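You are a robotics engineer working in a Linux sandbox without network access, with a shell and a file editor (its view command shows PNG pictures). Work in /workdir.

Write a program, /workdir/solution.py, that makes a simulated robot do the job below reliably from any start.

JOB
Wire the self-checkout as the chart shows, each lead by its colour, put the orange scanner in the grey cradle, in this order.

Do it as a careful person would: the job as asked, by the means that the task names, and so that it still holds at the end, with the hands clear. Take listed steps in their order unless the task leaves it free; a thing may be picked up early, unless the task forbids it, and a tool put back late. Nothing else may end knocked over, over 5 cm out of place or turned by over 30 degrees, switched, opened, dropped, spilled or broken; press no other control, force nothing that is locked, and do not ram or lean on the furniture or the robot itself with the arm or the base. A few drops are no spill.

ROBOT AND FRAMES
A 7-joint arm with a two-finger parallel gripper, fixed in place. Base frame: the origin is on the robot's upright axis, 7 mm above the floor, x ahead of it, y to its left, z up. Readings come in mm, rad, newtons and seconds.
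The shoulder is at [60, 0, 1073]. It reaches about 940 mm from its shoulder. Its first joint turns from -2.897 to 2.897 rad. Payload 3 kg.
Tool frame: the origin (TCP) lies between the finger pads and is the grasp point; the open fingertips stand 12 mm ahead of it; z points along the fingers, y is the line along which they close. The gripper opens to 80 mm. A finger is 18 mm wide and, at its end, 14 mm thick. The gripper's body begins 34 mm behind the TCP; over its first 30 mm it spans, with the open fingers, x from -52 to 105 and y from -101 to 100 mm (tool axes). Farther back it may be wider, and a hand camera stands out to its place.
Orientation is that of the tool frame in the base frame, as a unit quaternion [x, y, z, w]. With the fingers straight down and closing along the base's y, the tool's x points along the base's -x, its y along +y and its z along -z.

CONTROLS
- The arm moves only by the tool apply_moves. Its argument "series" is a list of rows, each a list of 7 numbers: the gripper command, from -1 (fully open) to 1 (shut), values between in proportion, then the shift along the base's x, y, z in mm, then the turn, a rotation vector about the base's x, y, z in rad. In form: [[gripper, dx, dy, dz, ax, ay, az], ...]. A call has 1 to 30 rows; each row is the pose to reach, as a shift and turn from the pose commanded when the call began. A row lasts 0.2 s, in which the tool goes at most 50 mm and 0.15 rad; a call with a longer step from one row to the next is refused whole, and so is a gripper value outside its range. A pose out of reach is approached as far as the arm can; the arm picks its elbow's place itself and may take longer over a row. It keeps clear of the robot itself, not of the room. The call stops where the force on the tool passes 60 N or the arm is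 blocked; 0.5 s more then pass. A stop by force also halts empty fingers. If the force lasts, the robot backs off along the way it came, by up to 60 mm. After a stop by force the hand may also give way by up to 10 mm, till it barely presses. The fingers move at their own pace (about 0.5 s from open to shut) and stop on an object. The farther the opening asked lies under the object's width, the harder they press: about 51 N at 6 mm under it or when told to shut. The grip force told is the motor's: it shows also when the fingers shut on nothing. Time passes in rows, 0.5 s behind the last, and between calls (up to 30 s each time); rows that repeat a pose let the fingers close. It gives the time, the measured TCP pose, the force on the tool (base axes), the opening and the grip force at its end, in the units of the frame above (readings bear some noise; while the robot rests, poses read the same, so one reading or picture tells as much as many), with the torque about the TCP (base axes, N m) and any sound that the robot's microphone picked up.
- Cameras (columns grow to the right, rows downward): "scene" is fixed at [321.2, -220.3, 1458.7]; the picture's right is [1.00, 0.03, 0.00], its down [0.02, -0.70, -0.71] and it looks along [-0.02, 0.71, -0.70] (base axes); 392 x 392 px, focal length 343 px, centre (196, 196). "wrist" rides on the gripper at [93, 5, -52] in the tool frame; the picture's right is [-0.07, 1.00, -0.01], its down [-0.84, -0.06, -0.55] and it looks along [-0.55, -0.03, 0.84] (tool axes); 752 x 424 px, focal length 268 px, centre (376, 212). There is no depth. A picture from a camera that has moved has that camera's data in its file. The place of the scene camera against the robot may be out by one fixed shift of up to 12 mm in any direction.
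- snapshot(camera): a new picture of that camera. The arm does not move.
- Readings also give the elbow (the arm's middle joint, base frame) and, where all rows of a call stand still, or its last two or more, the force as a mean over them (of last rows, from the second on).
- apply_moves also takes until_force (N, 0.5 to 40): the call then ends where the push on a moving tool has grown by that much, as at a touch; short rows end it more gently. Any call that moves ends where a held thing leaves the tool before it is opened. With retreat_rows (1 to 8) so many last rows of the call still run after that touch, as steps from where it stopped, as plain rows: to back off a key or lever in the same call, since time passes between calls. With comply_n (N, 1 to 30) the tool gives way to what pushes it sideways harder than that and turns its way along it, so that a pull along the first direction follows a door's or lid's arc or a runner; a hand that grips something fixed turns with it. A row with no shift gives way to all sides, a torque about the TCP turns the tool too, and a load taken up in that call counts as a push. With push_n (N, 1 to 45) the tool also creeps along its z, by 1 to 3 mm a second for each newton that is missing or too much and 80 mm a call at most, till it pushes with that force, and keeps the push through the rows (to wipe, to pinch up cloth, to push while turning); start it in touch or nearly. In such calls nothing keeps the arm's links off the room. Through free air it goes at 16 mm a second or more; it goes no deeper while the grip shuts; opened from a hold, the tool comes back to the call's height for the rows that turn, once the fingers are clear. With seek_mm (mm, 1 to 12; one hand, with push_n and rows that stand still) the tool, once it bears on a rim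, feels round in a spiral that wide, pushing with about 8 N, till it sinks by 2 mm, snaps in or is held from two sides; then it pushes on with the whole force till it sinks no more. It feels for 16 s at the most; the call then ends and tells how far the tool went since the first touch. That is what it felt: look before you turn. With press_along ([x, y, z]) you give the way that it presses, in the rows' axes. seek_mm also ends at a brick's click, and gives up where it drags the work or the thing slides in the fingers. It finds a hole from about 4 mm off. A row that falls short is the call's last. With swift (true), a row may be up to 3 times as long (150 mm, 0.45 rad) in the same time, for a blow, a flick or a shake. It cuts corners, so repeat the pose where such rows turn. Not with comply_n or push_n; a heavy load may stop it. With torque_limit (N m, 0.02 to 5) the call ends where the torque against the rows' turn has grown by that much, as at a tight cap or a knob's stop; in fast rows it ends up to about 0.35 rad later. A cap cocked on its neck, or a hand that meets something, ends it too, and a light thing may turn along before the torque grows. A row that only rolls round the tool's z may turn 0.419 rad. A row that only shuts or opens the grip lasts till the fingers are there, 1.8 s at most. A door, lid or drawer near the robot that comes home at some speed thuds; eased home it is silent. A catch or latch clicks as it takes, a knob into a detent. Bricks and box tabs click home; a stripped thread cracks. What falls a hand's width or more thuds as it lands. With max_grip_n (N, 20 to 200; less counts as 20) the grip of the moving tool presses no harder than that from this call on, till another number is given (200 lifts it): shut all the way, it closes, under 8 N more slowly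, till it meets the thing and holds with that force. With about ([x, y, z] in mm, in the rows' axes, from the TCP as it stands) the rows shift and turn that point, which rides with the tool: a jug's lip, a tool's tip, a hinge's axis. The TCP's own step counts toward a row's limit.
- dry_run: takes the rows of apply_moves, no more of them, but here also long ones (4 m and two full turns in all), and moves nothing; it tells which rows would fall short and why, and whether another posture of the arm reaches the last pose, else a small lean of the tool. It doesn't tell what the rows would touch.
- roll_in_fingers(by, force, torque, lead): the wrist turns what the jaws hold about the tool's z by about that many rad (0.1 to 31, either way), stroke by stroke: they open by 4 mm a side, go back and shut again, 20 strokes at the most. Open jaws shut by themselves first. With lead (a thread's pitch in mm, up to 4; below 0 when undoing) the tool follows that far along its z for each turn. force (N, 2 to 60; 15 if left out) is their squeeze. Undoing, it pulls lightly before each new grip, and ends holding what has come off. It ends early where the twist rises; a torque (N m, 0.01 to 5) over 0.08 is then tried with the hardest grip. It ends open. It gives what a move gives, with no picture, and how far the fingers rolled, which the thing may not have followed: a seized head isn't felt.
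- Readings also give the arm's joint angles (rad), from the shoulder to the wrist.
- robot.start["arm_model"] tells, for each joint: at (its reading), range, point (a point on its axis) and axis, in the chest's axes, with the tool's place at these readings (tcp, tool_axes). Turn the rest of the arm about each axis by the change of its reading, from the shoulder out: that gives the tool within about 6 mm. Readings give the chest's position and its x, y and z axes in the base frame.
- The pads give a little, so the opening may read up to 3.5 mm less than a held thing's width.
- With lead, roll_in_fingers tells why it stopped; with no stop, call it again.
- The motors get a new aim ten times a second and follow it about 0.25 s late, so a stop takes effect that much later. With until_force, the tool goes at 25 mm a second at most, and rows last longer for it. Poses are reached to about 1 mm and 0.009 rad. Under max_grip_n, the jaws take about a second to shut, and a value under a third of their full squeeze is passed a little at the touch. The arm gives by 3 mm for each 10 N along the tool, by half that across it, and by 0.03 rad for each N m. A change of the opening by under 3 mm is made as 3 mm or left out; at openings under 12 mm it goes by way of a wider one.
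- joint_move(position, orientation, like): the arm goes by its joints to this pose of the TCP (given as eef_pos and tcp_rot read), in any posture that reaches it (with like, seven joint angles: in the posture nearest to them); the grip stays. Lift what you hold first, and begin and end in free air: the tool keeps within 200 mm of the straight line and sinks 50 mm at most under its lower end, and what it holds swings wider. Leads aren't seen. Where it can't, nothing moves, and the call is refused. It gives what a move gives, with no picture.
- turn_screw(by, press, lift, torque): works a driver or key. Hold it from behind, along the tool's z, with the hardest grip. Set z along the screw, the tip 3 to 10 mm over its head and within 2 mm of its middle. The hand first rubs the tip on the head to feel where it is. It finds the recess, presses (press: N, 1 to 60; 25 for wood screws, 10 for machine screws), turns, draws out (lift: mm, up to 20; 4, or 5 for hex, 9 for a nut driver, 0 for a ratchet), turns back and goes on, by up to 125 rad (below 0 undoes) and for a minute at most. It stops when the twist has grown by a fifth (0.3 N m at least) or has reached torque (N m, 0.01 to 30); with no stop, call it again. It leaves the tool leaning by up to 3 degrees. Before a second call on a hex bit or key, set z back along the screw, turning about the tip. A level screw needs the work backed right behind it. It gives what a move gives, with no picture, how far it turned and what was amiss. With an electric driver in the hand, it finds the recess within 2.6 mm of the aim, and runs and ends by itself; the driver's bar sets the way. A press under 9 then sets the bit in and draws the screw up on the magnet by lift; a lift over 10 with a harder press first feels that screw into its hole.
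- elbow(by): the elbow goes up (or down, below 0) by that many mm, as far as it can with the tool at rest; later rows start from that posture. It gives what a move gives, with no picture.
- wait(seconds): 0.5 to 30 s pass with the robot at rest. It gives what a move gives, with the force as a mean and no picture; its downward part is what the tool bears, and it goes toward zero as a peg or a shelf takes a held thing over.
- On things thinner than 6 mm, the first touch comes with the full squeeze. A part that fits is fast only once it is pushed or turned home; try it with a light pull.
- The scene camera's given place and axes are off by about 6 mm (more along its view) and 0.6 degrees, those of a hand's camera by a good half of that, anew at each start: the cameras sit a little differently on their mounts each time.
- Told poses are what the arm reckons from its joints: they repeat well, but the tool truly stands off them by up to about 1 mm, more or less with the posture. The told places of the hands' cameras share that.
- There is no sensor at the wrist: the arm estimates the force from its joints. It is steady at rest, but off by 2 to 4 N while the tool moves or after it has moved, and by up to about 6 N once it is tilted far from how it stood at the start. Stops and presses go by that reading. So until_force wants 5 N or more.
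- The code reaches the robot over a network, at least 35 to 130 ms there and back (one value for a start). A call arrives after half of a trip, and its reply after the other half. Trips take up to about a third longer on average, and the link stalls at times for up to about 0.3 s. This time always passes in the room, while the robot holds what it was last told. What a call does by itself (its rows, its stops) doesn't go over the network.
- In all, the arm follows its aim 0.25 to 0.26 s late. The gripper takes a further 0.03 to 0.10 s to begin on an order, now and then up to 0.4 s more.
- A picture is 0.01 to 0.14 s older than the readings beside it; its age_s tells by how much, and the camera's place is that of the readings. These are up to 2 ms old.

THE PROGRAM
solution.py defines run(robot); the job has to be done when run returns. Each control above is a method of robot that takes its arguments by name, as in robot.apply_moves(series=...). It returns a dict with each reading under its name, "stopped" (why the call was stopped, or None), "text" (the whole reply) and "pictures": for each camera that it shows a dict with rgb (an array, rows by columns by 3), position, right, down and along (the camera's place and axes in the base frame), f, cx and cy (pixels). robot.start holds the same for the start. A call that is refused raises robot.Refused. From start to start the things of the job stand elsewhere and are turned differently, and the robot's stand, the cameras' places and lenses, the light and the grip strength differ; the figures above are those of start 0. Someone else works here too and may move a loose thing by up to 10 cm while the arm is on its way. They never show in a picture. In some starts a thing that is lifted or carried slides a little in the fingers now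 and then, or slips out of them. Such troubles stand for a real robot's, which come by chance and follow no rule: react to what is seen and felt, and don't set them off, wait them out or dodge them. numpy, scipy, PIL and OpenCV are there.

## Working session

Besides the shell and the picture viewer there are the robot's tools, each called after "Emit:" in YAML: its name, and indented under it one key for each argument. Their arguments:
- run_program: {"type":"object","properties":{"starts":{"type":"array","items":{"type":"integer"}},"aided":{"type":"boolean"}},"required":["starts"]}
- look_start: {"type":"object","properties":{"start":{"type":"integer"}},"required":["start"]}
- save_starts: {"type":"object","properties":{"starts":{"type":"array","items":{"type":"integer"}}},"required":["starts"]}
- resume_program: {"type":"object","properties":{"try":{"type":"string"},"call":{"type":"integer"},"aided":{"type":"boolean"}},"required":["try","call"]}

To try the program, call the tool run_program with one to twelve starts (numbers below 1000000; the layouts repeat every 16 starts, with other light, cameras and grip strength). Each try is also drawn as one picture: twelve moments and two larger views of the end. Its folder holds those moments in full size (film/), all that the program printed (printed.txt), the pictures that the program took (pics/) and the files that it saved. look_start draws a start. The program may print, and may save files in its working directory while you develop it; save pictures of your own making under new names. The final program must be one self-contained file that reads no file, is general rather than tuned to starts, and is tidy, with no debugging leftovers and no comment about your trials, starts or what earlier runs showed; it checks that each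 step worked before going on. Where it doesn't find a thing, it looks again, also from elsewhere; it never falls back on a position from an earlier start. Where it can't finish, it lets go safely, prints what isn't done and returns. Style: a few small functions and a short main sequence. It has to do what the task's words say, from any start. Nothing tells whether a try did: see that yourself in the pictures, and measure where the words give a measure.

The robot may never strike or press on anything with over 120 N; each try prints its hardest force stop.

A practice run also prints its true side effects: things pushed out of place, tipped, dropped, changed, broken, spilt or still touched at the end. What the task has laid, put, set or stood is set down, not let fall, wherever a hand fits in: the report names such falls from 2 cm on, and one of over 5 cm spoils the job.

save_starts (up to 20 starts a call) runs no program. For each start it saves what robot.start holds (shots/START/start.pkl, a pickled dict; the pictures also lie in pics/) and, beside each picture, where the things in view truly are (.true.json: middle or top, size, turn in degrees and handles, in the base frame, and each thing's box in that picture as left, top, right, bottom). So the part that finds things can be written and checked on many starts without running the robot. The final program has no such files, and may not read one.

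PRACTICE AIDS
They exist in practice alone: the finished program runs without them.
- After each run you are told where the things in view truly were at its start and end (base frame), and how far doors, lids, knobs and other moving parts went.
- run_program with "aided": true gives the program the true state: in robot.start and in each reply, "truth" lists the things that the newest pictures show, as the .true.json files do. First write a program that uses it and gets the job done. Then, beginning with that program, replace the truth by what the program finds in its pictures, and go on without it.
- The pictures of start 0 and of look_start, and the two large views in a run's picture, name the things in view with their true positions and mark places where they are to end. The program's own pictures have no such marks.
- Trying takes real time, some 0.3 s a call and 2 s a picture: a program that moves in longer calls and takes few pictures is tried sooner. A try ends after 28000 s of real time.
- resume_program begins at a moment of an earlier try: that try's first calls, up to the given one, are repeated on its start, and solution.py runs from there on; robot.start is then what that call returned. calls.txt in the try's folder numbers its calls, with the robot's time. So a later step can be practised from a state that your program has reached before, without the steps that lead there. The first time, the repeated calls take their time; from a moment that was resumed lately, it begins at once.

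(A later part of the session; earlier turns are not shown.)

```bash
cd /workdir && cat src/g_act.py
```

```text
# ---------------------------------------------------------------- handling

def raised(pose, height=HOVER):
    return pose.shifted(max(height - pose.p[2], 0) * Z)


def lower(arm, pose, allowed):
    """Go down to the pose by feel; the fingers may bear on something up to so far above it."""
    arm.go(pose.shifted(26 * Z))
    if not arm.move(pose, step=3, until_force=7) and arm.pose.p[2] - pose.p[2] > allowed:
        raise Trouble("the fingers came down on something")


def rise(arm):
    """Lift the empty hand; where a cable has caught on it, give way to it, work the fingers and lift again."""
    for opening in (45, 10, 80, 80):
        if arm.move(raised(arm.pose.shifted(30 * Z), 170), step=20, until_force=10) or not arm.reading["stopped"]:
            return
        print("HOOKED", arm.pose.p, arm.force)  # DEV
        arm.move(arm.pose.shifted(15 * arm.force / norm(arm.force)), step=5, until_force=7)
        arm.grip(opening)


def let_go(arm, opening):
    arm.grip(opening)
    rise(arm)


def unhook(bench):
    """Where the camera shows a cable hanging behind a finger's pad, lean the hand till it slides off."""
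    arm, view, upright = bench.arm, bench.view(), bench.arm.pose
    close_by, inside = cv2.erode(sum(view.masks[colour] for colour in LEADS), np.ones((7, 7))), arm.width / 2
    for side in (-1, 1):
        ledge = upright(lattice(range(-9, 10, 3), side * (inside + np.arange(-4, 13, 2)), (-12, -16)))
        if view.picture.sample(close_by, ledge[None]).sum() > 2:
            print("UNHOOK", side, upright.p)  # DEV
            arm.grip(80)
            arm.move(upright @ Pose(R=turn(-side * 65 * DEG * X)), rest=3, until_force=15)
            arm.move(upright)


def shove(bench, start, end):
    arm = bench.arm
    bench.touched.append(start.p)
    arm.grip(0)
    arm.travel(raised(start))
    lower(arm, start, 6)
    arm.move(arm.pose.shifted(end.p - start.p), step=5, until_force=12)
    arm.move(arm.pose.shifted((start.p - end.p) * 8 / norm(start.p - end.p)))
    rise(arm)


def drag(scene, start, end):
    """Pinch a cable, lift it over what lies about, and lay it down at the end or short of where it holds back."""
    arm = scene.bench.arm
    scene.bench.touched.append(start.p)
    arm.grip(PINCH)
    arm.travel(raised(start))
    lower(arm, start, 2.5)
    arm.grip(0)
    if not 1 < arm.width < 7:
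        arm.grip(PINCH)
        raise Trouble("the fingers did not shut on the cable alone")
    shift = end.p - start.p
    lift, inward = (24 + norm(shift) ** 2 / 800) * Z, max(shift[1], 0) * Y
    if not arm.move(start.shifted(0.3 * shift + 0.6 * inward + lift), end.shifted(lift), step=5, until_force=12):
        print("CAUGHT")  # DEV
        end = tips_at(arm.pose.p - 20 * shift / norm(shift), 0.5, end.R)
    arm.move(end.shifted(3 * Z), step=5, until_force=7)
    let_go(arm, 60 if fits(way_down(end), 60, scene.obstacles()) else PINCH)
    unhook(scene.bench)


def set_down(arm, place):
    """Lower what is held till it stands and let it go; tells whether the tool got down to the place."""
    if arm.move(place.shifted(16 * Z), step=5, until_force=9):
        arm.move(place.shifted(-9 * Z), step=2, until_force=6)
    print("SETDOWN", arm.pose.p - place.p)  # DEV
    above = arm.pose.p[2] - place.p[2]
    let_go(arm, max(arm.width + 10, 32))
    return above < 4.5


def bring_over(arm, place, swing=0):
    """Bring what is held over the place or as near as its cable lets it, turned by as much of the swing as can be."""
    start = raised(arm.pose, 62)
    ends = [Pose([*place[:2], start.p[2]], turn(part * swing * Z) @ start.R) for part in (1, 0.75, 0.5, 0)]
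    arm.move(start, next((end for end in ends if workable(arm, start, end)), ends[-1]), step=10, until_force=10)


def lay_at(arm, place, swing=0):
    bring_over(arm, place, swing)
    set_down(arm, tips_at(arm.pose.p, 6, arm.pose.R))


def roll_flat(bench, colour, plug):
    """Take a plug that lies on its side by its upper half, stretch the twist out of its cable and tip it over."""
    arm, yaw = bench.arm, heading(plug.R[:, 0])
    arm.grip(arm.width + 4, max_grip_n=200)
    arm.go(tips_at(arm.pose.p, 9, hand(heading(arm.pose.R[:, 0]))), step=4)
    arm.grip(0)
    wish, swing = plug.p[0], 0
    for x in (bench.sockets[socket][0] for socket in bench.filled(colour)):
        wish, swing = x - 485 * np.sign(x), wrap(heading(-x * X) - yaw)
    bring_over(arm, bench.overview.free_spot(colour, [wish, -200], yaw + swing).p, swing)
    upright = arm.pose
    for side in np.roll((1, -1), len(bench.touched)):
        R = hand(heading(upright.R[:, 0]), lean=side * 50 * DEG)
        leaning = Pose([*upright.p[:2], 8 - (PALM @ R.T)[:, 2].min()], R)
        if fits([leaning], 50, bench.housings) and arm.reaches(leaning):
            arm.move(leaning, step=10, until_force=10)
            print("ROLL", side, arm.pose.p)  # DEV
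            arm.grip(50)
            return arm.move(arm.pose.shifted(-40 * R[:, 2]), raised(upright, 130), step=10, until_force=10)
    return lay_at(arm, upright.p)


def grasp(bench, colour, thing, hold):
    """From above the thing, go down and shut the fingers on it, gently at first."""
    arm = bench.arm
    lower(arm, thing @ hold.tool.shifted(hold.entry * X), 1.5)
    if hold.entry:
        arm.go(thing @ hold.tool, step=3, until_force=8)
    shut = arm.grip(0, max_grip_n=20)
    _, flat, on_its_side = abs(arm.width + 0.9 - 2 * HALF[colour]) < 1.2
    if shut and flat and arm.grip(arm.width + 4, max_grip_n=200) and arm.grip(0):
        return
    print("WIDTH", arm.width * 10)  # DEV
    if on_its_side:
        roll_flat(bench, colour, thing)
    arm.grip(hold.opening, max_grip_n=200)
    raise Trouble(f"the fingers did not shut squarely on the {colour} thing")


def pick(bench, colour, thing, hold):
    """Take the thing, after a last look at it, and lift it a little."""
    arm = bench.arm
    bench.touched.append(thing.p)
    arm.grip(hold.opening)
    arm.travel(raised(thing @ hold.tool))
    view = bench.view()
    seen, score = view.fit(colour, thing)
    moved = thing.inv()(seen.p)
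    dev_truth(arm, "hover", colour, seen, score)  # DEV
    dev_keep(arm, view, "hover", colour, seen)  # DEV
    if score < SURE or norm(moved / [13, 8, 1]) > 1:
        raise Trouble(f"the {colour} thing is no longer where it was seen")
    seen = seen @ Pose(-moved * X)  # along the slanting view, the look from above is the better
    grasp(bench, colour, seen, hold)
    for draw in hold.draws:
        arm.move(seen @ hold.tool.shifted(draw * X + 3 * Z), step=5, until_force=10)
    arm.go(arm.pose.shifted(35 * Z), step=12)
    if arm.width < 8:
        raise Trouble(f"the {colour} thing has slipped out")


def carry(arm, goal, climb):
    """Bring what is held to the goal, low at first, climbing so far and turning it late, in front of the devices."""
    start = arm.pose
    first, last = (np.array([pose.p[0], min(pose.p[1], -85), start.p[2]]) for pose in (start, goal))
    swing = arm.swing(start, goal)
    tilt = rotvec((turn(swing * Z) @ start.R).T @ goal.R)
    path = [Pose(first + gone * (last - first) + turned * climb * Z, turn(turned * swing * Z) @ start.R @ turn(gone * tilt))
            for gone, turned in ((0, 0), (0.5, 0.25), (0.85, 0.6), (1, 1))]
    if not arm.move(*path, goal, step=20, until_force=35):
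        if arm.reading["stopped"]:
            raise Trouble(f"the carrying was {arm.reading['stopped']}")
        arm.travel(goal)


def held_now(bench, colour, tool):
    """The tool's pose on the held thing, which may have slid; the surer the camera is of that, the more it counts."""
    arm, view, sharp = bench.arm, bench.view(), colour != SCANNER
    expected = arm.pose @ tool.inv()
    unmoved = view.fit(colour, expected, (0.7, 0.6, 0.5, 0.01, 0.015, 0.01), sharp)[1]
    seen, score = view.fit(colour, expected, (6, 0.6, 3, 0.01, 0.15 if sharp else 0.05, 0.01), sharp)
    dev_truth(arm, "expected", colour, expected, unmoved)  # DEV
    dev_truth(arm, "held", colour, seen, score)  # DEV
    dev_keep(arm, view, "held", colour, expected)  # DEV
    if score < SURE or arm.width < 8:
        raise Trouble(f"the {colour} thing has slipped out or sits badly in the fingers")
    slid, trust = expected.inv() @ seen, np.interp(score - unmoved, (0.02, 0.18), (0, 1))
    if trust > 0.3: print("SLID", slid.p * trust, rotvec(slid.R)[1] / DEG * trust)  # DEV
    return Pose(trust * slid.p * [1, 0, 1], turn(trust * rotvec(slid.R) * Y)).inv() @ tool


def free_hand(bench):
    """After trouble: put down what is still held and lift the hand."""
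    arm = bench.arm
    if arm.opening == 0 and arm.width > 8:
        kind, wish = SCANNER if arm.width > 30 else LEADS[0], [0.8 * arm.pose.p[0], -130]
        lay_at(arm, bench.overview.free_spot(kind, wish, heading(arm.pose.R[:, 0])).p)
    else:
        let_go(arm, max(arm.opening, PINCH * (arm.width > 1)))
    unhook(bench)


# ---------------------------------------------------------------- the leads

SAG = 0.3  # the arm sinks by this part of what it gives under a level push


def press(arm, force, limit=-12):
    """Push toward the sockets, level and without side load, till a plug snaps, the force is reached or y is at the limit."""
    height = arm.pose.p[2]
    while not arm.heard["snap"] and -arm.force[1] < force and arm.pose.p[1] < limit:
        onward = np.clip((force + arm.force[1]) / 4, 1.5, 6) * (Y + SAG * Z)
        if not arm.move(arm.commanded.shifted(onward + 0.15 * arm.force[0] * X + 0.7 * (height - arm.pose.p[2]) * Z), step=2):
            break
    arm.move(arm.pose)


def push_in(arm, colour, home):
    """Push the held plug at its socket, and feel round if it meets the rim; tells whether the tip went in."""
    def entered():
        return arm.heard["snap"] or -8 < home.p[1] - arm.pose.p[1] < TIP[colour] - 3

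    arm.heard["snap"] = 0
    arm.move(home, step=1.5, until_force=9)
    press(arm, 20)
    if entered() or not arm.move(arm.commanded, rest=3, push_n=12, seek_mm=4, press_along=(arm.frame.R @ Y).tolist()):
        press(arm, min(8 + 0.6 * arm.reading["grip_force"], 46))
    print("PUSH", arm.pose.p - home.p, arm.heard["snap"])  # DEV
    return entered()


def press_from_behind(arm, housings):
    """Press a plug home that sticks in its socket, with the fingers astride its cable, where they cannot slide."""
    upright, tilted = (tips_at(arm.pose.p, SOCKET_HEIGHT - 10, R) for R in (hand(heading(arm.pose.R[:, 0])), arm.pose.R))
    beside, opening = upright if fits([upright], 10, housings) else tilted, arm.opening
    arm.move(arm.pose.shifted(-20 * Y), beside.shifted(-42 * Y), step=10)
    arm.grip(10)
    arm.move(beside.shifted(-12 * Y), step=3, until_force=12)
    press(arm, 49, beside.p[1] - 8)
    print("ROCK", arm.pose.p - beside.p, arm.heard["snap"])  # DEV
    arm.move(arm.pose.shifted(-3 * Y))
    arm.grip(opening)


def plug_in(bench, colour, planned, socket):
    """Bring the held plug to the socket and push till it snaps in; if it does not, draw it out and try once more."""
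    arm, seat, opening = bench.arm, bench.seat(socket), 2 * HALF[colour][1] + 5
    before = (seat @ planned).shifted(30 * Z - 40 * Y)
    carry(arm, before, 45)
    for _ in range(2):
        home = seat @ held_now(bench, colour, planned)
        ready = home.shifted(-(TIP[colour] + 4) * Y)
        if not fits([home.shifted(-4 * Y)], opening, bench.housings, 0):
            break
        arm.go(ready.shifted(14 * Z - 4 * Y), step=20)
        arm.go(ready, step=4, until_force=8)
        if push_in(arm, colour, home):
            arm.grip(opening)
            if not arm.heard["snap"]:
                press_from_behind(arm, bench.housings)
            if arm.heard["snap"]:
                bench.plugged[socket] = colour
                return let_go(arm, opening)
            arm.go((seat @ planned).shifted(-4 * Y), step=5, until_force=10)
            arm.grip(0)
        arm.go(ready.shifted(-10 * Y), before, step=5, until_force=40)
        arm.travel(before)
    raise Trouble(f"the {colour} plug did not snap into the {socket}")


def plugs_in_turn(bench, plugs, sockets):
    """Pairs of plug and socket: first the untried plugs, the pairs that keep the lead uncrossed and the device's end."""
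    left = sum(plug.R[:, 1] for plug in plugs)
    plugs = sorted(plugs, key=lambda plug: -plug.p @ left)
    return sorted(product(plugs, sockets), key=lambda pair: (
        bench.tries_at(pair[0].p), plugs.index(pair[0]) != sockets.index(pair[1]), pair[1].startswith("port")))


def lost_end(scene, colour, seat):
    """The cable from where it goes out of sight back to its socket, and a guess at its loose plug's place."""
    cable = scene.trace(colour, seat)[::-1]
    if len(cable) < 8:
        raise Trouble(f"the loose end of the {colour} lead is not found")
    onward = -Y if cable[0, 1] < scene.bench.edge + 25 else (cable[0] - cable[1]) / CABLE_STEP
    print("FETCH", len(cable), cable[0])  # DEV
    beyond = cable[0] + np.outer((3, 2, 1), onward) * CABLE_STEP
    return np.vstack([beyond, cable]), cable[0] + onward * (CABLE_LENGTH + 20 - len(cable) * CABLE_STEP)


def shift_plug(scene, colour, plug, tries):
    """Lay a plug where the hand can take it to a socket, if it can be held at all as it lies; tells whether it was."""
    bench = scene.bench
    for swing in np.array([0, 45, -45]) * DEG:
        spot = bench.overview.free_spot(colour, [plug.p[0], -170], heading(plug.R[:, 0]) + swing)
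        if (any(hand_turns(bench.arm, colour, spot, bench.seat(bench.empty(colour)[0])))
                and (hold := plan_hold(scene, colour, plug, spot, tries))):
            print("SHIFT", spot.p, swing / DEG)  # DEV
            pick(bench, colour, plug, hold)
            lay_at(bench.arm, spot.p, swing)
            return True
    return False


def tow(bench, colour, plugs):
    """Take a lead by its cable and tow one of these plugs, or else its unseen loose end, into the open."""
    marks = plugs or [bench.seat(socket) for socket in bench.filled(colour)]
    if not marks:
        raise Trouble(f"the {colour} lead is not found")
    bench.look_down(marks[0].p[0], -220, 310)
    scene = Scene(bench)
    ends = [(scene.trace(colour, plug), plug.p) for plug in plugs] or [lost_end(scene, colour, marks[0])]
    drag(scene, *plan_drag(scene, colour, ends))


def wire_step(bench, colour, tries):
    """Plug in one end of a lead or, where neither can be taken as it lies, tow one into the open."""
    empty, close_ups = bench.empty(colour), {}
    plugs = bench.scene.things[colour][:len(empty)]
    cornered = [plug for plug in plugs if not bench.edge + 40 < plug.p[1] < -75 and tries < 3]
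    for seen, socket in plugs_in_turn(bench, plugs, empty):
        if seen not in (cornered or plugs):
            continue
        if seen not in close_ups:
            close_ups[seen] = bench.look_closer(colour, seen), bench.scene
            print("NEXT", colour, seen.p, round(heading(seen.R[:, 0]) / DEG), socket, "t", bench.arm.reading["t"])  # DEV
        plug, scene = close_ups[seen]
        if plug and (hold := plan_hold(scene, colour, plug, bench.seat(socket), tries)):
            pick(bench, colour, plug, hold)
            return plug_in(bench, colour, hold.tool, socket)
    if not any(shift_plug(scene, colour, plug, tries) for plug, scene in close_ups.values() if plug):
        tow(bench, colour, [plug for plug, _ in close_ups.values() if plug])


def check_plugs(bench):
    """Look at the filled sockets, and strike out those whose plug is not there."""
    for x in (-270, 0, 270):
        bench.look_down(x, -120, 200)
        view = bench.view()
        for socket, colour in list(bench.plugged.items()):
            seat = bench.seat(socket)
            if abs(seat.p[0] - x) < 135:
                seen, score = view.fit(colour, seat, (3, 1, 0, 0, 0, 0.03))
                dev_truth(bench.arm, "check " + socket + str((seen.p - seat.p).round(1)), colour, seat, score)  # DEV
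                if score < 0.3:
                    del bench.plugged[socket]


# ---------------------------------------------------------------- the scanner

def move_scanner(bench, scanner, goal, tries):
    """Lay the scanner at the goal and tell whether it sits; where it can't be taken, push it into the open."""
    arm = bench.arm
    if not scanner:
        raise Trouble("the scanner is no longer where it was seen")
    for scanner.R in sorted([scanner.R, scanner.R @ turn(np.pi * Z)], key=lambda R: -R[:, 0] @ goal.R[:, 0]):
        if hold := plan_hold(bench.scene, SCANNER, scanner, goal, tries):
            pick(bench, SCANNER, scanner, hold)
            over = (goal @ hold.tool).shifted(25 * Z)
            carry(arm, raised(over, 65).shifted(min(-90 - over.p[1], 0) * Y), 10)
            place = goal @ held_now(bench, SCANNER, hold.tool)
            arm.go(place.shifted(25 * Z + (arm.pose.p - place.p) * Y), place.shifted(25 * Z), step=20)
            return set_down(arm, place)
    shove(bench, *plan_shove(bench.scene, scanner))
    return False


def off_cradle(bench):
    """How far the scanner lies off the middle of its cradle."""
    goal = bench.cradled()
    bench.arm.travel(bench.arm.aimed(goal.p, hand(90 * DEG, 35 * DEG), 200))
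    seen, score = bench.view().fit(SCANNER, goal, (6, 3, 0, 0, 0, 0.1))
    dev_truth(bench.arm, "cradled", SCANNER, seen, score)  # DEV
    print("CRADLE", (seen.p - goal.p)[:2].round(1), round(score, 2))  # DEV
    if score < SURE:
        raise Trouble("the scanner is not found")
    return seen.p - goal.p


def scanner_step(bench, tries):
    """Lay the scanner in its cradle, from the table or from where it sits askew; tells whether it is in."""
    goal = bench.cradled() @ Pose(1.5 * Z, turn(4 * DEG * X))  # the lean keeps the hand off the printer
    loose = bench.scene.things[SCANNER]
    scanner = bench.look_closer(SCANNER, loose[0]) if loose else goal.shifted(off_cradle(bench) + 2 * Z)
    return move_scanner(bench, scanner, goal, tries) and norm(off_cradle(bench)) < 7


# ---------------------------------------------------------------- the job

def attempt(bench, action, *arguments):
    """Run a step; after trouble, free the hand."""
    try:
        return action(bench, *arguments)
    except Trouble as trouble:
        print("Trying again:", trouble)
        with suppress(Trouble):
            free_hand(bench)
        return False


def scanner_aside(bench, tries):
    """Lay the scanner at the table's right end, where no cable will fall on it; tells whether it is there."""
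    bench.look_down(330, -220, 330)
    spot, found = Scene(bench).free_spot(SCANNER, [490, -230], 0), bench.search(SCANNER).things[SCANNER]
    if not found:
        raise Trouble("the scanner is not found")
    return found[0].p[0] > 400 or move_scanner(bench, bench.look_closer(SCANNER, found[0]), spot, tries)


def lead_aside(bench, colour, beyond):
    """Tow a lead that lies on the left out of the others' way by its bight; tells whether none of it is in the way."""
    bench.look_down(-280, -220, 330)
    scene = Scene(bench)
    ends = [(scene.trace(colour, plug), plug.p) for plug in scene.things[colour] if beyond < plug.p[0] < 50]
    if ends:
        drag(scene, *plan_drag(scene, colour, ends, pulls_aside, CABLE_LENGTH / 2))
    return not ends


def undone(bench):
    """The leads that are still to be plugged in, in a turn that keeps their loops off each other's plugs, and the scanner."""
    leads = [bench.wiring[device] for device in ("reader", "printer", "router", "card terminal")]
    return [colour for colour in leads if bench.empty(colour)] + [SCANNER] * (not bench.scanner_in)


def make_room(bench):
    any(attempt(bench, scanner_aside, tries) for tries in range(9))
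    any(attempt(bench, lead_aside, bench.wiring["card terminal"], x) for x in (-330, -290, -250))


def step(bench, colour, tries):
    bench.search(colour, len(bench.empty(colour)) or 1)
    if colour == SCANNER:
        bench.scanner_in = scanner_step(bench, tries)
    else:
        wire_step(bench, colour, tries)


def work(bench):
    """Do step after step, checking each, till all is done; a lead that resists waits till the others are in."""
    tries = Counter()
    for _ in range(70):
        todo = [colour for colour in undone(bench) if tries[colour] < 16]
        if not todo:
            return
        colour, filled = min(todo, key=lambda colour: (colour == SCANNER, tries[colour] // 10)), len(bench.plugged)
        attempt(bench, step, colour, tries[colour] % 10)
        tries[colour] += 1
        if len(bench.plugged) > filled:
            tries[colour], bench.touched = 0, []
        if bench.arm.heard.pop("pop", 0) or filled < len(bench.plugged) == len(bench.wiring):
            attempt(bench, check_plugs)


def run(robot):
    robot = Logged(robot)  # DEV
    arm = Arm(robot)
    robot.arm = arm  # DEV
    try:
        if dev_resume(arm): return  # DEV
        bench = Bench(arm)
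        dev_cal(bench)  # DEV
        bench.wiring = read_chart(bench)
        make_room(bench)
        work(bench)
        bench.look_down(0, -220, 330)
        dev_end(bench, bench.wiring, bench.scanner_in)  # DEV
        for colour in undone(bench):
            print("Not done:", "the scanner is not in its cradle" if colour == SCANNER else f"the {colour} lead is not plugged in")
    except Trouble as trouble:
        print("Not done:", trouble)
        let_go(arm, 80)
```

```bash
cd /workdir && cat src/f_plan.py
```

```text
# ---------------------------------------------------------------- where the hand fits

FINGERTIP = 12
FINGER = np.vstack([lattice((-9, 0, 9), np.linspace(inner, outer, 3), [z]) for z, inner, outer in
                    ((12, 0, 14), (7, 0, 14), (2, 0, 15), (-4, 0, 16), (-10, 0, 17), (-22, 10, 27), (-34, 20, 36))])
PALM = np.vstack([lattice(np.linspace(-31, 31, 9), np.linspace(-102, 102, 18), (-34, -50)),
                  lattice((-31, 31), np.linspace(-102, 102, 12), (-70, -95)),
                  lattice((-52, -42), (-30, 0, 30), (-40, -60, -90)),
                  lattice((50, 70, 90, 106), (-32, -10, 10, 32), (-42, -70))])

PINCH = 20  # the opening round a cable

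# The tool's pose on a thing. The fingers go down by entry farther along it, comb other cables
# aside, shut, and draw it along its length by each of draws, out from under those cables.
Hold = namedtuple("Hold", "tool opening entry draws")


def fingers(opening):
    right = FINGER + opening / 2 * Y
    return np.vstack([right, right * [1, -1, 1]])


def tips_at(place, height, R):
    """The tool's pose over the place, with the fingers' lowest point at that height."""
    return Pose([place[0], place[1], height - (FINGER @ R.T)[:, 2].min()], R)


def fits(poses, opening, boxes, margin=2):
    """Whether the hand keeps clear of the boxes in all these poses."""
    points = np.vstack([pose(np.vstack([fingers(opening), PALM])) for pose in poses])
    return all((abs(pose.inv()(points)) - half).max(1).min() > margin for pose, half in boxes)


def way_down(pose):
    return [pose.shifted(up * Z) for up in (0, 10, 20, 45, 80)]


def workable(arm, *poses):
    """Whether the arm can go down to each pose, and from one to the other without unwinding its wrist."""
    return (all(abs(arm.bearing_and_roll(pose)[1]) < 158 * DEG for pose in poses)
            and abs(arm.swing(poses[0], poses[-1])) < 215 * DEG
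            and arm.reaches(*(pose.shifted(up * Z) for pose in poses for up in (0, 85))))


def finger_places(scene, colour, thing):
    """Yields cost, place along the thing, the tips' height and the rest of a hold, by the cables that lie there."""
    length, width, _ = HALF[colour]
    clutter, others, nose = scene.clutter(colour, thing), scene.clutter(colour), length + TIP[colour] + 4

    @cache
    def beside(along, opening):
        ys = np.linspace(width + 2, opening / 2 + 15, 9)
        return scene.cover(clutter, thing(lattice(along + np.linspace(-11, 11, 12), np.r_[ys, -ys], [0])))

    @cache
    def across(rear, front):
        top = lattice(np.linspace(rear, front, 30), np.linspace(3 - width, width - 3, 7), [HALF[colour][2]])
        return scene.cover(others, thing(top), 0)

    if colour == SCANNER:
        alongs, heights, slacks, entries = (-10, 0, -22), (12.5,), (8, 4), (0, -15, 15, -30, 30, -45, 45, -60, 70)
    else:
        alongs, heights, slacks, entries = (-3, -8, 1), (1.2, 4.7), (6, 3), (0, -12, 12, -24, 24)
    for along, height, slack, entry in product(alongs, heights, slacks, entries):
        opening, down = 2 * (width + slack), along + entry
        cost = (beside(down, opening) + 0.3 * beside(along, opening)) * (400 if height < 4 else 70)
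        cost += 400 * across(down - 11, down + 11) + 7 * abs(entry) / length
        cost += 3 * alongs.index(along) + 12 * heights.index(height) + 4 * slacks.index(slack)
        draws = [along - nose] * bool(down < nose and across(down, nose))
        draws += [along + length] * bool(colour == SCANNER and down > -length and across(-length, down))
        yield cost + 10 * len(draws), along, height, (opening, entry, draws)


def hand_turns(arm, colour, thing, goal):
    """Yields cost and the tool's axes on the thing, where the arm reaches it here and at the goal."""
    for side, tilt in product([0] if colour == SCANNER else [0, 180], (0, 10, 18, 28, -20)):
        tool = Pose(10 * Z - 4 * X, turn(-tilt * DEG * Y) @ hand(side * DEG))
        if workable(arm, thing @ tool, goal @ tool):
            yield 0.4 * abs(tilt - 10) + abs(arm.swing(thing @ tool, goal @ tool)) / (8 * DEG), tool.R


def plan_hold(scene, colour, thing, goal, tries):
    """The best way to hold the thing and bring it to the goal, or None; after many tries a poorer way will do."""
    boxes, (_, width, half_height) = scene.obstacles(thing), HALF[colour]
    limit = 35 + 6 * tries - 30 * scene.bench.tries_at(thing.p)
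    places = [place for place in finger_places(scene, colour, thing) if place[0] < limit]
    options = product(hand_turns(scene.bench.arm, colour, thing, goal), places)
    for (_, R), (cost, along, height, rest) in sorted(options, key=lambda pair: pair[0][0] + pair[1][0]):
        hold = Hold(tips_at([along, 0], height - half_height, R), *rest)
        here = way_down(thing @ hold.tool.shifted(hold.entry * X))
        here += [pose for draw in [0, *hold.draws] for pose in way_down(thing @ hold.tool.shifted(draw * X))]
        if fits(here, hold.opening, boxes, 3) and fits([goal @ hold.tool], 2 * width + 5, boxes, 1):
            print("HOLD", colour, round(cost), along, height, *rest, "side", round(R[0, 0]), "tilt", round(np.arccos(-R[2, 2]) / DEG))  # DEV
            return hold
    return None


def pinches(scene, colour, ends, behind):
    """Yields cost and pose for taking a cable about so far behind a plug, that plug and the length left over."""
    clutter, others, ys = scene.clutter(), scene.clutter(colour), np.linspace(9, PINCH / 2 + 15, 7)
    for cable, plug in ends:
        for at, skew in product(range(2, len(cable) - 2), (0, -25, 25)):
            spot = Pose(cable[at], turn((heading(cable[at - 2] - cable[at + 2]) + skew * DEG) * Z))
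            crowd = (scene.cover(clutter, spot(lattice(np.linspace(-11, 11, 8), np.r_[ys, -ys], [0])))
                     + scene.cover(others, spot(lattice(np.linspace(-20, 20, 16), (-6, 0, 6), [0]))))
            strands = sum(norm(strand[:25] - spot.p).min() < 12 for strand, _ in ends if strand is not cable)
            cost = 500 * crowd + 40 * strands + 0.15 * abs(at * CABLE_STEP - behind) + 0.2 * abs(skew)
            cost += 30 * scene.bench.tries_at(spot.p)
            yield cost, spot, plug, CABLE_LENGTH - at * CABLE_STEP - norm(plug - cable[0]) - 20


def pulls(scene, colour, plug, pinched):
    """Shifts of a pinched place on the cable, those first that bring the plug best into the open."""
    shifts = np.array([turn(way * DEG * Z) @ X * far for way in range(0, 360, 15) for far in (50, 80, 120, 170, 230, 300)])
    ends = pinched + shifts
    towed = ends + (plug - ends) * np.minimum(norm(plug - pinched) / norm(plug - ends), 1)[:, None]
    room, clutter = lattice(*[np.linspace(-40, 40, 21)] * 2, [0]), scene.clutter(colour) + 0.3 * scene.clutter()
    cost = sum(scene.awkwardness(places) + 200 * scene.cover(clutter, places[:, None] + room)
               + np.maximum(40 - norm(places - plug), 0) for places in (towed, (towed + plug + shifts) / 2))
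    for twin in scene.things[colour]:
        if 10 < norm(twin.p - plug) < 60:  # it follows a pull along the lead, but not one across it
            cost += np.maximum(110 - abs(twin.inv()(plug + shifts)[:, 1]), 0)
    order = np.argsort(cost + 0.25 * norm(shifts) + 0.4 * scene.awkwardness(ends))
    return shifts[order][ends[order, 1] > scene.bench.edge + 30]


def pulls_aside(scene, colour, plug, pinched):
    """Shifts of a pinched place on the cable toward the table's left end, the longest first."""
    farthest = max(-350 - norm(plug - pinched), -590)
    return lattice(np.arange(farthest, min(farthest + 120, pinched[0] - 40), 20), [scene.bench.edge + 100], pinched[2:]) - pinched


def plan_drag(scene, colour, ends, shifts=pulls, behind=0):
    """Where the fingers take a lead and where they leave it, to tow one of its ends."""
    bench, boxes = scene.bench, scene.obstacles()
    anchors = [bench.seat(socket)(-25 * X) for socket in bench.filled(colour)]
    for cost, spot, plug, slack in sorted(pinches(scene, colour, ends, behind), key=lambda way: way[0]):
        turns = [hand(heading(spot.R[:, 0]) + side, tilt * DEG) for tilt, side in product((0, 15, -15, 28), (0, np.pi))]
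        starts = [tips_at(spot.p - 9 * R[:, 2], 0.5, R) for R in turns]
        starts = [start for start in starts if fits(way_down(start), PINCH, boxes, 3) and workable(bench.arm, start)]
        for shift, start in product(starts and shifts(scene, colour, plug, spot.p), starts):
            end = start.shifted(shift)
            if (all(norm(end.p - anchor) < slack for anchor in anchors) and fits(way_down(end), PINCH, boxes)
                    and fits([start.shifted(shift / 2)], 5, bench.housings) and workable(bench.arm, start, end)):
                print("DRAG", colour, round(cost), "slack", round(slack), spot.p[:2].round(), shift[:2].round(), "tilt", round(np.arccos(-start.R[2, 2]) / DEG))  # DEV
                return start, end
    raise Trouble(f"there is no room for the hand at the {colour} lead")


def shoves(scene, scanner):
    """Yields cost, point of contact, outward normal there and the shift, for ways to push the scanner into the open."""
    length, width, _ = HALF[SCANNER]
    contacts = [(15 * abs(part), [part * length, side * width, 0], side * Y) for side in (-1, 1) for part in (0, -0.9, 0.9)]
    contacts += [(10, [end * length, 0, 0], end * X) for end in (-1, 1)]
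    body = scanner(lattice(np.linspace(-length, length, 7), (3 - width, 0, width - 3), [0]))
    room = scanner(lattice(np.linspace(-length, length, 20), np.linspace(-width - 25, width + 25, 20), [0]))
    clutter, boxes = scene.clutter(SCANNER), scene.obstacles(scanner)
    for (cost, contact, normal), veer, far in product(contacts, (0, -18, 18, -35, 35), (45, 70, 100)):
        shift = turn(veer * DEG * Z) @ scanner.R @ -normal * far
        swept = np.vstack([body + part * shift for part in (0.25, 0.5, 0.75, 1, 1.25)])
        cost += scene.awkwardness(scanner(contact) + shift) + 200 * (swept[:, 1].min() < scene.bench.edge)
        cost += 0.1 * far + 0.2 * abs(veer) + 150 * scene.cover(clutter, room + shift) + 30 * scene.bench.tries_at(scanner(contact))
        cost += 15 * sum((abs(pose.inv()(swept)) < half).all(1).any() for pose, half in boxes + scene.bench.housings)
        yield cost, scanner(contact), scanner.R @ normal, shift


def plan_shove(scene, scanner):
    """Where the shut fingers begin and end a push that frees the scanner."""
    bench, boxes = scene.bench, scene.obstacles(scanner)
    yaws = [heading(scanner.R[:, 0]) + quarter * 90 * DEG for quarter in (1, 3, 0, 2)] + [90 * DEG, -90 * DEG]
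    for cost, contact, normal, shift in sorted(shoves(scene, scanner), key=lambda way: way[0]):
        for tilt, yaw in product((0, 15, 25, 35), yaws):
            start = tips_at(contact, 8, hand(yaw, tilt * DEG))
            tips = start(fingers(0))
            start = start.shifted((2.5 - ((tips[tips[:, 2] < 2 * HALF[SCANNER][2]] - contact) @ normal).min()) * normal)
            path = [start.shifted(part * shift) for part in (0, 0.3, 0.6, 1)]
            if fits(way_down(start), 0, boxes) and fits(path, 0, bench.housings) and workable(bench.arm, start, path[-1]):
                print("SHOVE", round(cost), scanner.inv()(contact), shift, "yaw", round(yaw / DEG), "tilt", tilt)  # DEV
                return start, path[-1]
    raise Trouble("there is no room for the hand at the scanner")
```

```bash
cd /workdir && cat src/e_bench.py src/dev_log.py
```

```text
# ---------------------------------------------------------------- the bench

# Room to keep out of, by the socket it is measured from: half width, front, back, height.
HOUSINGS = (("printer", 49, 0, 130, 84), ("printer", 45, 30, 125, 106), ("reader", 34, 0, 130, 56),
            ("port 3", 103, 0, 130, 64), ("port 3", 95, 8, 122, 68), ("port 3", 300, 160, 300, 280),
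            ("card terminal", 34, 0, 115, 52), ("router", 55, 0, 85, 46), ("router", 43, 66, 80, 150))
CRADLE_FROM_READER = np.array([0, 65.5, 16])
HOVER = 100
CABLE_LENGTH, CABLE_STEP = 530, 8


class Bench:
    """What has been measured of the work place, and which sockets are filled."""

    def __init__(self, arm):
        find_bench(arm)
        self.arm, self.sockets = arm, dict(zip(SOCKETS, survey(arm)))
        self.wiring, self.plugged, self.scanner_in, self.touched = {}, {}, False, []
        self.housings = [(Pose([self.sockets[name][0], (front + back) / 2, 0]), np.array([half, (back - front) / 2, top]))
                         for name, half, front, back, top in HOUSINGS]
        self.look_down(0, -270, 330)
        picture, ys = arm.look(), np.arange(-30, -420, -2.0)
        top = picture.sample(picture.rgb, plane_grid(0, X, Y, np.arange(-320, 320, 2.0), ys))
        self.palette = Palette(top[ys > -270])
        beyond = (abs(self.palette.tints(top)) > 0.2) | ~top.any(2)
        self.edge = ys[np.argmax((beyond.mean(1) > 0.6) | (ys == ys[-1]))]
        self.scene = self.overview = Scene(self)
        self.feel_table()

    def feel_table(self):
        """Put the frame's origin at the height where the fingertips meet the table."""
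        arm, spot = self.arm, self.scene.free_spot(LEADS[0], [0, -150], -90 * DEG)
        touch = Pose([*spot.p[:2], FINGERTIP], hand(-90 * DEG))
        arm.grip(0)
        arm.travel(touch.shifted(HOVER * Z))
        arm.go(touch.shifted(28 * Z))
        if arm.move(touch.shifted(6 * Z), step=5, until_force=7):
            arm.move(touch.shifted(-7 * Z), step=1, until_force=6)
        error = arm.pose.p[2] - FINGERTIP
        print("TABLE", error, "edge", self.edge, "hues", self.palette.hues / DEG % 360)  # DEV
        if abs(error) < 3:
            arm.frame = arm.frame.shifted(error * Z)
            arm.camera_fix = arm.camera_fix.shifted(-error * arm.mount.R[2])
        arm.go(touch.shifted(HOVER * Z))

    def look_down(self, x, y, height):
        """Bring the camera over that point, or as near as it gets, on the robot's side of the hand."""
        for part, tilt in product((1, 0.8, 0.6), (15, 22, 8, 0)):
            pose = self.arm.aimed(np.array([part * x, min(y, -120), height]), hand(-90 * DEG, tilt * DEG), 0)
            if self.arm.reaches(pose):
                break
        self.arm.travel(pose)

    def view(self):
        return View(self.arm.look(), self.palette)

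    def search(self, colour, count=1):
        """Look over the table, from one place after another, till so many loose things of a colour show."""
        scenes = []
        for x in (0, 250, 450, -250, -450):
            self.look_down(x, -220, 330)
            scenes.append(Scene(self))
            if len(scenes[-1].things[colour]) >= count:
                break
        self.scene = self.overview = max(scenes, key=lambda scene: len(scene.things[colour]))
        return self.scene

    def look_closer(self, colour, thing):
        """Look anew from just above a thing; gives its pose if it is still there."""
        self.look_down(thing.p[0], thing.p[1] - 25, 210)
        self.scene = Scene(self)
        near = [other for other in self.scene.things[colour] if norm(other.p - thing.p) < 25]
        return min(near, key=lambda other: norm(other.p - thing.p), default=None)

    def filled(self, colour):
        return [socket for socket, lead in self.plugged.items() if lead == colour]

    def empty(self, colour):
        return [socket for socket, lead in self.wiring.items() if lead == colour and socket not in self.plugged]

    def tries_at(self, place):
        """How often the fingers have gone down about there to tow or push something."""
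        return sum(norm((place - earlier)[:2]) < 20 for earlier in self.touched)

    def seat(self, socket):
        """The pose of a plug that is home."""
        return Pose(self.sockets[socket] - HALF["red"][0] * Y, turn(90 * DEG * Z))

    def cradled(self):
        """The pose of the scanner in its cradle."""
        return Pose(self.sockets["reader"] + CRADLE_FROM_READER + HALF[SCANNER][2] * Z, turn(90 * DEG * Z))


class Scene:
    """The loose things and the cables in a new picture."""

    def __init__(self, bench):
        self.bench, self.view = bench, bench.view()
        self.picture, masks = self.view.picture, self.view.masks
        for socket, colour in bench.plugged.items():
            masks[colour] = self.without(masks[colour], colour, bench.seat(socket))
        self.things = {colour: self.view.find(colour, bench.edge)[:1 if colour == SCANNER else 2] for colour in HUES}
        ys = self.picture.on_level(np.dstack(np.indices(masks[SCANNER].shape)[::-1]), 0)[..., 1]
        self.masks = {colour: mask * (ys > bench.edge + 4) * (ys < 0) for colour, mask in masks.items()}
        dev_scene(self)  # DEV

    def without(self, mask, colour, thing):
        outline = cv2.convexHull(np.int32(np.rint(self.picture.pixels(thing(corners(HALF[colour] + 1.5))))))
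        return cv2.fillConvexPoly(mask.copy(), outline, 0)

    def obstacles(self, but=None):
        """Boxes round all that the hand must not meet."""
        bodies = [(colour, thing) for colour in HUES for thing in self.things[colour]
                  if not but or norm(thing.p - but.p) > 8]
        bodies += [(colour, self.bench.seat(socket)) for socket, colour in self.bench.plugged.items()]
        return (self.bench.housings + [(pose, HALF[colour] - 1) for colour, pose in bodies]
                + [(pose, np.array([26, 4, 3])) for _, pose in bodies])

    def clutter(self, colour=None, thing=None):
        """A mask of all cables and things, but for this thing's body or, with no thing, all of this colour."""
        masks = [mask for other, mask in self.masks.items() if other != colour]
        if thing is not None:
            masks.append(self.without(self.masks[colour], colour, thing))
        return np.float32(np.max(masks, 0) > 0.6)

    def cover(self, mask, points, unseen=0.5):
        """How much of each set of points the mask covers."""
        return self.picture.sample(mask, np.array(points, ndmin=3), unseen).mean(1).squeeze()

    def awkwardness(self, places):
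        """How far these places lie outside the part of the table where the hand has room all round."""
        x, y = places[..., 0], places[..., 1]
        return np.maximum(np.maximum(y + 120, self.bench.edge + 70 - y), 0) + np.maximum(abs(x) - 340, 0)

    def free_spot(self, colour, wish, yaw):
        """A pose on the table near the wish, with nothing under it and room round it for the fingers."""
        places = lattice(np.arange(-420, 541, 15), np.arange(self.bench.edge + 60, -110, 15), [0])
        cost = norm(places[:, :2] - wish)
        for room, weight in ((5, 8000), (30, 2500)):
            patch = lattice(*np.outer(HALF[colour][:2] + room, np.linspace(-1, 1, 21)), [6]) @ turn(yaw * Z).T
            cost += weight * self.cover(self.clutter(), places[:, None] + patch)
        return lying(colour, places[cost.argmin()], yaw)

    def trace(self, colour, plug):
        """Points along the cable from a plug's back, as far as it shows on the table."""
        mask = cv2.GaussianBlur(np.maximum(self.masks[colour], 0.3 * self.clutter(colour)), (0, 0), 1.5)
        kinks, curves, _ = lattice(np.linspace(-0.6, 0.6, 13), np.linspace(-0.24, 0.24, 13), [0]).T
        points, way = [self.picture.on_level(self.picture.pixels(plug(-20 * X)), 3)], heading(-plug.R[:, 0])
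        while len(points) * CABLE_STEP < CABLE_LENGTH:
            ways = way + kinks[:, None] + curves[:, None] * np.arange(9)
            ahead = points[-1] + np.cumsum(np.dstack([np.cos(ways), np.sin(ways), 0 * ways]), 1) * CABLE_STEP / 2
            scores = self.cover(mask, ahead, 0) - 0.1 * abs(kinks) - 0.3 * abs(curves)
            if scores.max() < 0.2:
                break
            points.append(ahead[scores.argmax(), 1])
            way = ways[scores.argmax(), 2]
        return np.array(points)


def wiring_on_line(colours):
    """The wiring, if a line of colour names crosses each of the chart's wires at both its ends; else None."""
    runs = [(colour, np.mean([at for at, _ in run])) for colour, run in groupby(enumerate(colours), lambda item: item[1])
            if colour]
    names, at = [colour for colour, _ in runs], np.array([at for _, at in runs])
    if len(runs) != 8 or not set(names[2:6]) == set(names[:2] + names[6:]) == set(LEADS):
        return None
    places = np.interp(at, at[[0, 1, 6, 7]], SOCKET_SPACING[[0, 1, 7, 8]])
    off = abs(places[:, None] - SOCKET_SPACING)
    return tuple(zip(np.take(SOCKETS, off.argmin(1)).tolist(), names)) if off.min(1).max() < 14 else None


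def read_chart(bench):
    """The colour of the lead for each socket, as most lines across the chart tell it."""
    bench.arm.grip(80)
    for x, tilt in ((0, 30), (60, 38), (-60, 38), (0, 45)):
        pose = bench.arm.aimed(np.array([x, 150, 110]), hand(-90 * DEG, -tilt * DEG), 330)
        if not bench.arm.reaches(pose):
            continue
        bench.arm.travel(pose)
        view, votes = bench.view(), Counter()
        for yaw in np.arange(-16, 17, 4) * DEG:
            lines = plane_grid(200 * Y, turn(yaw * Z) @ X, Z, np.arange(-260.0, 260), np.arange(40, 200, 2.0))
            shown = np.array([cv2.blur(view.shows(colour, lines), (3, 1)) for colour in LEADS])
            votes.update(map(wiring_on_line, np.where(shown.max(0) > 0.8, np.take(LEADS, shown.argmax(0)), "").tolist()))
        del votes[None]
        print("CHART", votes.most_common(2))  # DEV
        if votes.total() >= 3:
            return dict(votes.most_common(1)[0][0])
    raise Trouble("the chart could not be read")


import time, pickle
np.set_printoptions(precision=2, suppress=True, linewidth=160)
import builtins
_log=open('log.txt','w',buffering=1)
def print(*a,**k): builtins.print(*a,file=_log,**k)
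import os
RES=eval(open('/workdir/resume.txt').read()) if os.path.exists('/workdir/resume.txt') else None
if RES: RES['cal']=pickle.load(open('/workdir/runs/'+RES['run']+'/cal.pkl','rb'))
def dev_resume(arm):
    if not RES: return
    fp,fR,cp,cR,S,table,hues,edge=RES['cal'][:8]; st=RES['cal'][8]
    arm.mount=Pose(st['eef_pos'],Rotation.from_quat(st['tcp_rot']).as_matrix()).inv()@arm.told_camera(st['pictures']['wrist'])
    arm.frame=Pose(fp,fR); arm.camera_fix=Pose(cp,cR); arm.opening=0 if arm.reading['grip_force']>10 else arm.width
    b=Bench.__new__(Bench); b.arm=arm; b.sockets=S; b.edge=edge; b.touched=[]; b.scanner_in=False; b.lean=50*DEG
    b.wiring=dict(zip([s for s in SOCKETS if s!='port 3'],'red yellow red yellow green blue green blue'.split()))
    b.plugged={SOCKETS[int(k)]:b.wiring[SOCKETS[int(k)]] for k in RES['in']}
    b.housings=[(Pose([S[name][0],(front+back)/2,0]),np.array([half,(back-front)/2,top])) for name,half,front,back,top in HOUSINGS]
    b.palette=Palette.__new__(Palette); b.palette.table=table; b.palette.hues=hues
    pickle.dump(RES['cal'],open('cal.pkl','wb'))
    for k,c in enumerate(RES.get('steps',[])):
        try: step(b,c,k) if c in undone(b) else 0
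        except Trouble as t: print('Trying again:',t); free_hand(b)
    exec(RES.get('code',''),{**globals(),"b":b,"arm":arm}); b.look_down(0,-220,330); dev_end(b,b.wiring,b.scanner_in)
    return True
class Logged:
    def __init__(s, robot):
        s.r=robot; s.start={**(RES['cal'][8] if RES else {}),**{k:v for k,v in robot.start.items() if not RES or k!='pictures'}}; s.Refused=robot.Refused; s.n=0; s.truth=robot.start.get('truth'); s.quiet=False
    def __getattr__(s, name):
        def call(**kw):
            t0=time.time()
            try: r=getattr(s.r,name)(**kw)
            except s.r.Refused as e:
                print('   REFUSED',name,e,kw if name!='apply_moves' else ''); raise
            s.n+=1
            if r.get('truth'): s.truth=r['truth']
            if name in('snapshot',): print(f'   #{s.n} snap {kw["camera"]} {r.get("taken")}')
            elif name=='dry_run': print(r['text'])
            else:
                known=('t:','eef_pos','tcp_rot','force:','ft_torque','grip_','joint','elbow','chest','mean force')
                extra=[l for l in r['text'].split('\n') if not l.startswith(known)]
                print(f'   #{s.n} {name[:5]} t={r["t"]} ({time.time()-t0:.1f}) p={np.round(s.arm.frame.inv()(r["eef_pos"]),1).tolist()} F={np.round(r["force"]@s.arm.frame.R,1).tolist()} r={np.round(rotvec(s.arm.frame.R.T@Rotation.from_quat(r["tcp_rot"]).as_matrix()@s.arm.aim.R.T@s.arm.frame.R)/DEG,1).tolist() if RES else ""} w={r["grip_width"]}/{r["grip_force"]}',{k:v for k,v in kw.items() if k not in("series","position","orientation","like","press_along")},len(kw.get('series',[])),*extra)
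            return r
        return call
def dev_true(arm,colour):
    out=[]
    for t in arm.robot.truth or []:
        if t['name'] in (colour+' plug',colour+' scanner'):
            y=(t['yaw']+90)*DEG-heading(arm.frame.R[:,0]); R=turn(y*Z)
            out.append((Pose(arm.frame.inv()(t['centre'])+{'blue':-1.5,'orange':0}.get(colour,.5)*R[:,0],R),t))
    return out
def dev_truth(arm,tag,colour,pose,score):
    T=dev_true(arm,colour); s=f'  ~{tag} {colour} at {pose.p.round(1).tolist()} pitch {np.arcsin(pose.R[2,0])/DEG:.1f} score {score:.2f}'
    if T:
        p,t=min(T,key=lambda a:norm(a[0].p-pose.p)); s+=f" true-off {pose.inv()(p.p).round(1).tolist()} dyaw {wrap(heading(p.R[:,0])-heading(pose.R[:,0]))/DEG:.0f} tilt {t['tilt']} h {t['foot_top_z'][1]-t['foot_top_z'][0]:.0f}"
    print(s)
def dev_scene(scene):
    print('  scene',*[f"{c[0]}({t.p[0]:.0f},{t.p[1]:.0f},{heading(t.R[:,0])/DEG:.0f}/{t.score*100:.0f})" for c in HUES for t in scene.things[c]])
_kept=[]
def dev_keep(arm,view,tag,colour,expected):
    _kept.append((tag,arm.robot.n,colour,arm.pose.p,arm.pose.R,expected.p,expected.R,[(a.p,a.R,t) for a,t in dev_true(arm,colour)])); pickle.dump(_kept,open('kept.pkl','wb'))
def dev_cal(bench):
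    arm=bench.arm; pickle.dump((arm.frame.p,arm.frame.R,arm.camera_fix.p,arm.camera_fix.R,bench.sockets,bench.palette.table,bench.palette.hues,bench.edge,dict(arm.robot.start)),open('cal.pkl','wb'))
def dev_end(bench,wiring,done):
    arm=bench.arm; Scene(bench)
    for k,c in wiring.items(): dev_truth(arm,'END '+k,c,bench.seat(k),0)
    dev_truth(arm,'END cradle',SCANNER,bench.cradled(),0)
    print('RESULT',len(bench.plugged),done,arm.reading['t']); builtins.print('RESULT',len(bench.plugged),done)
```

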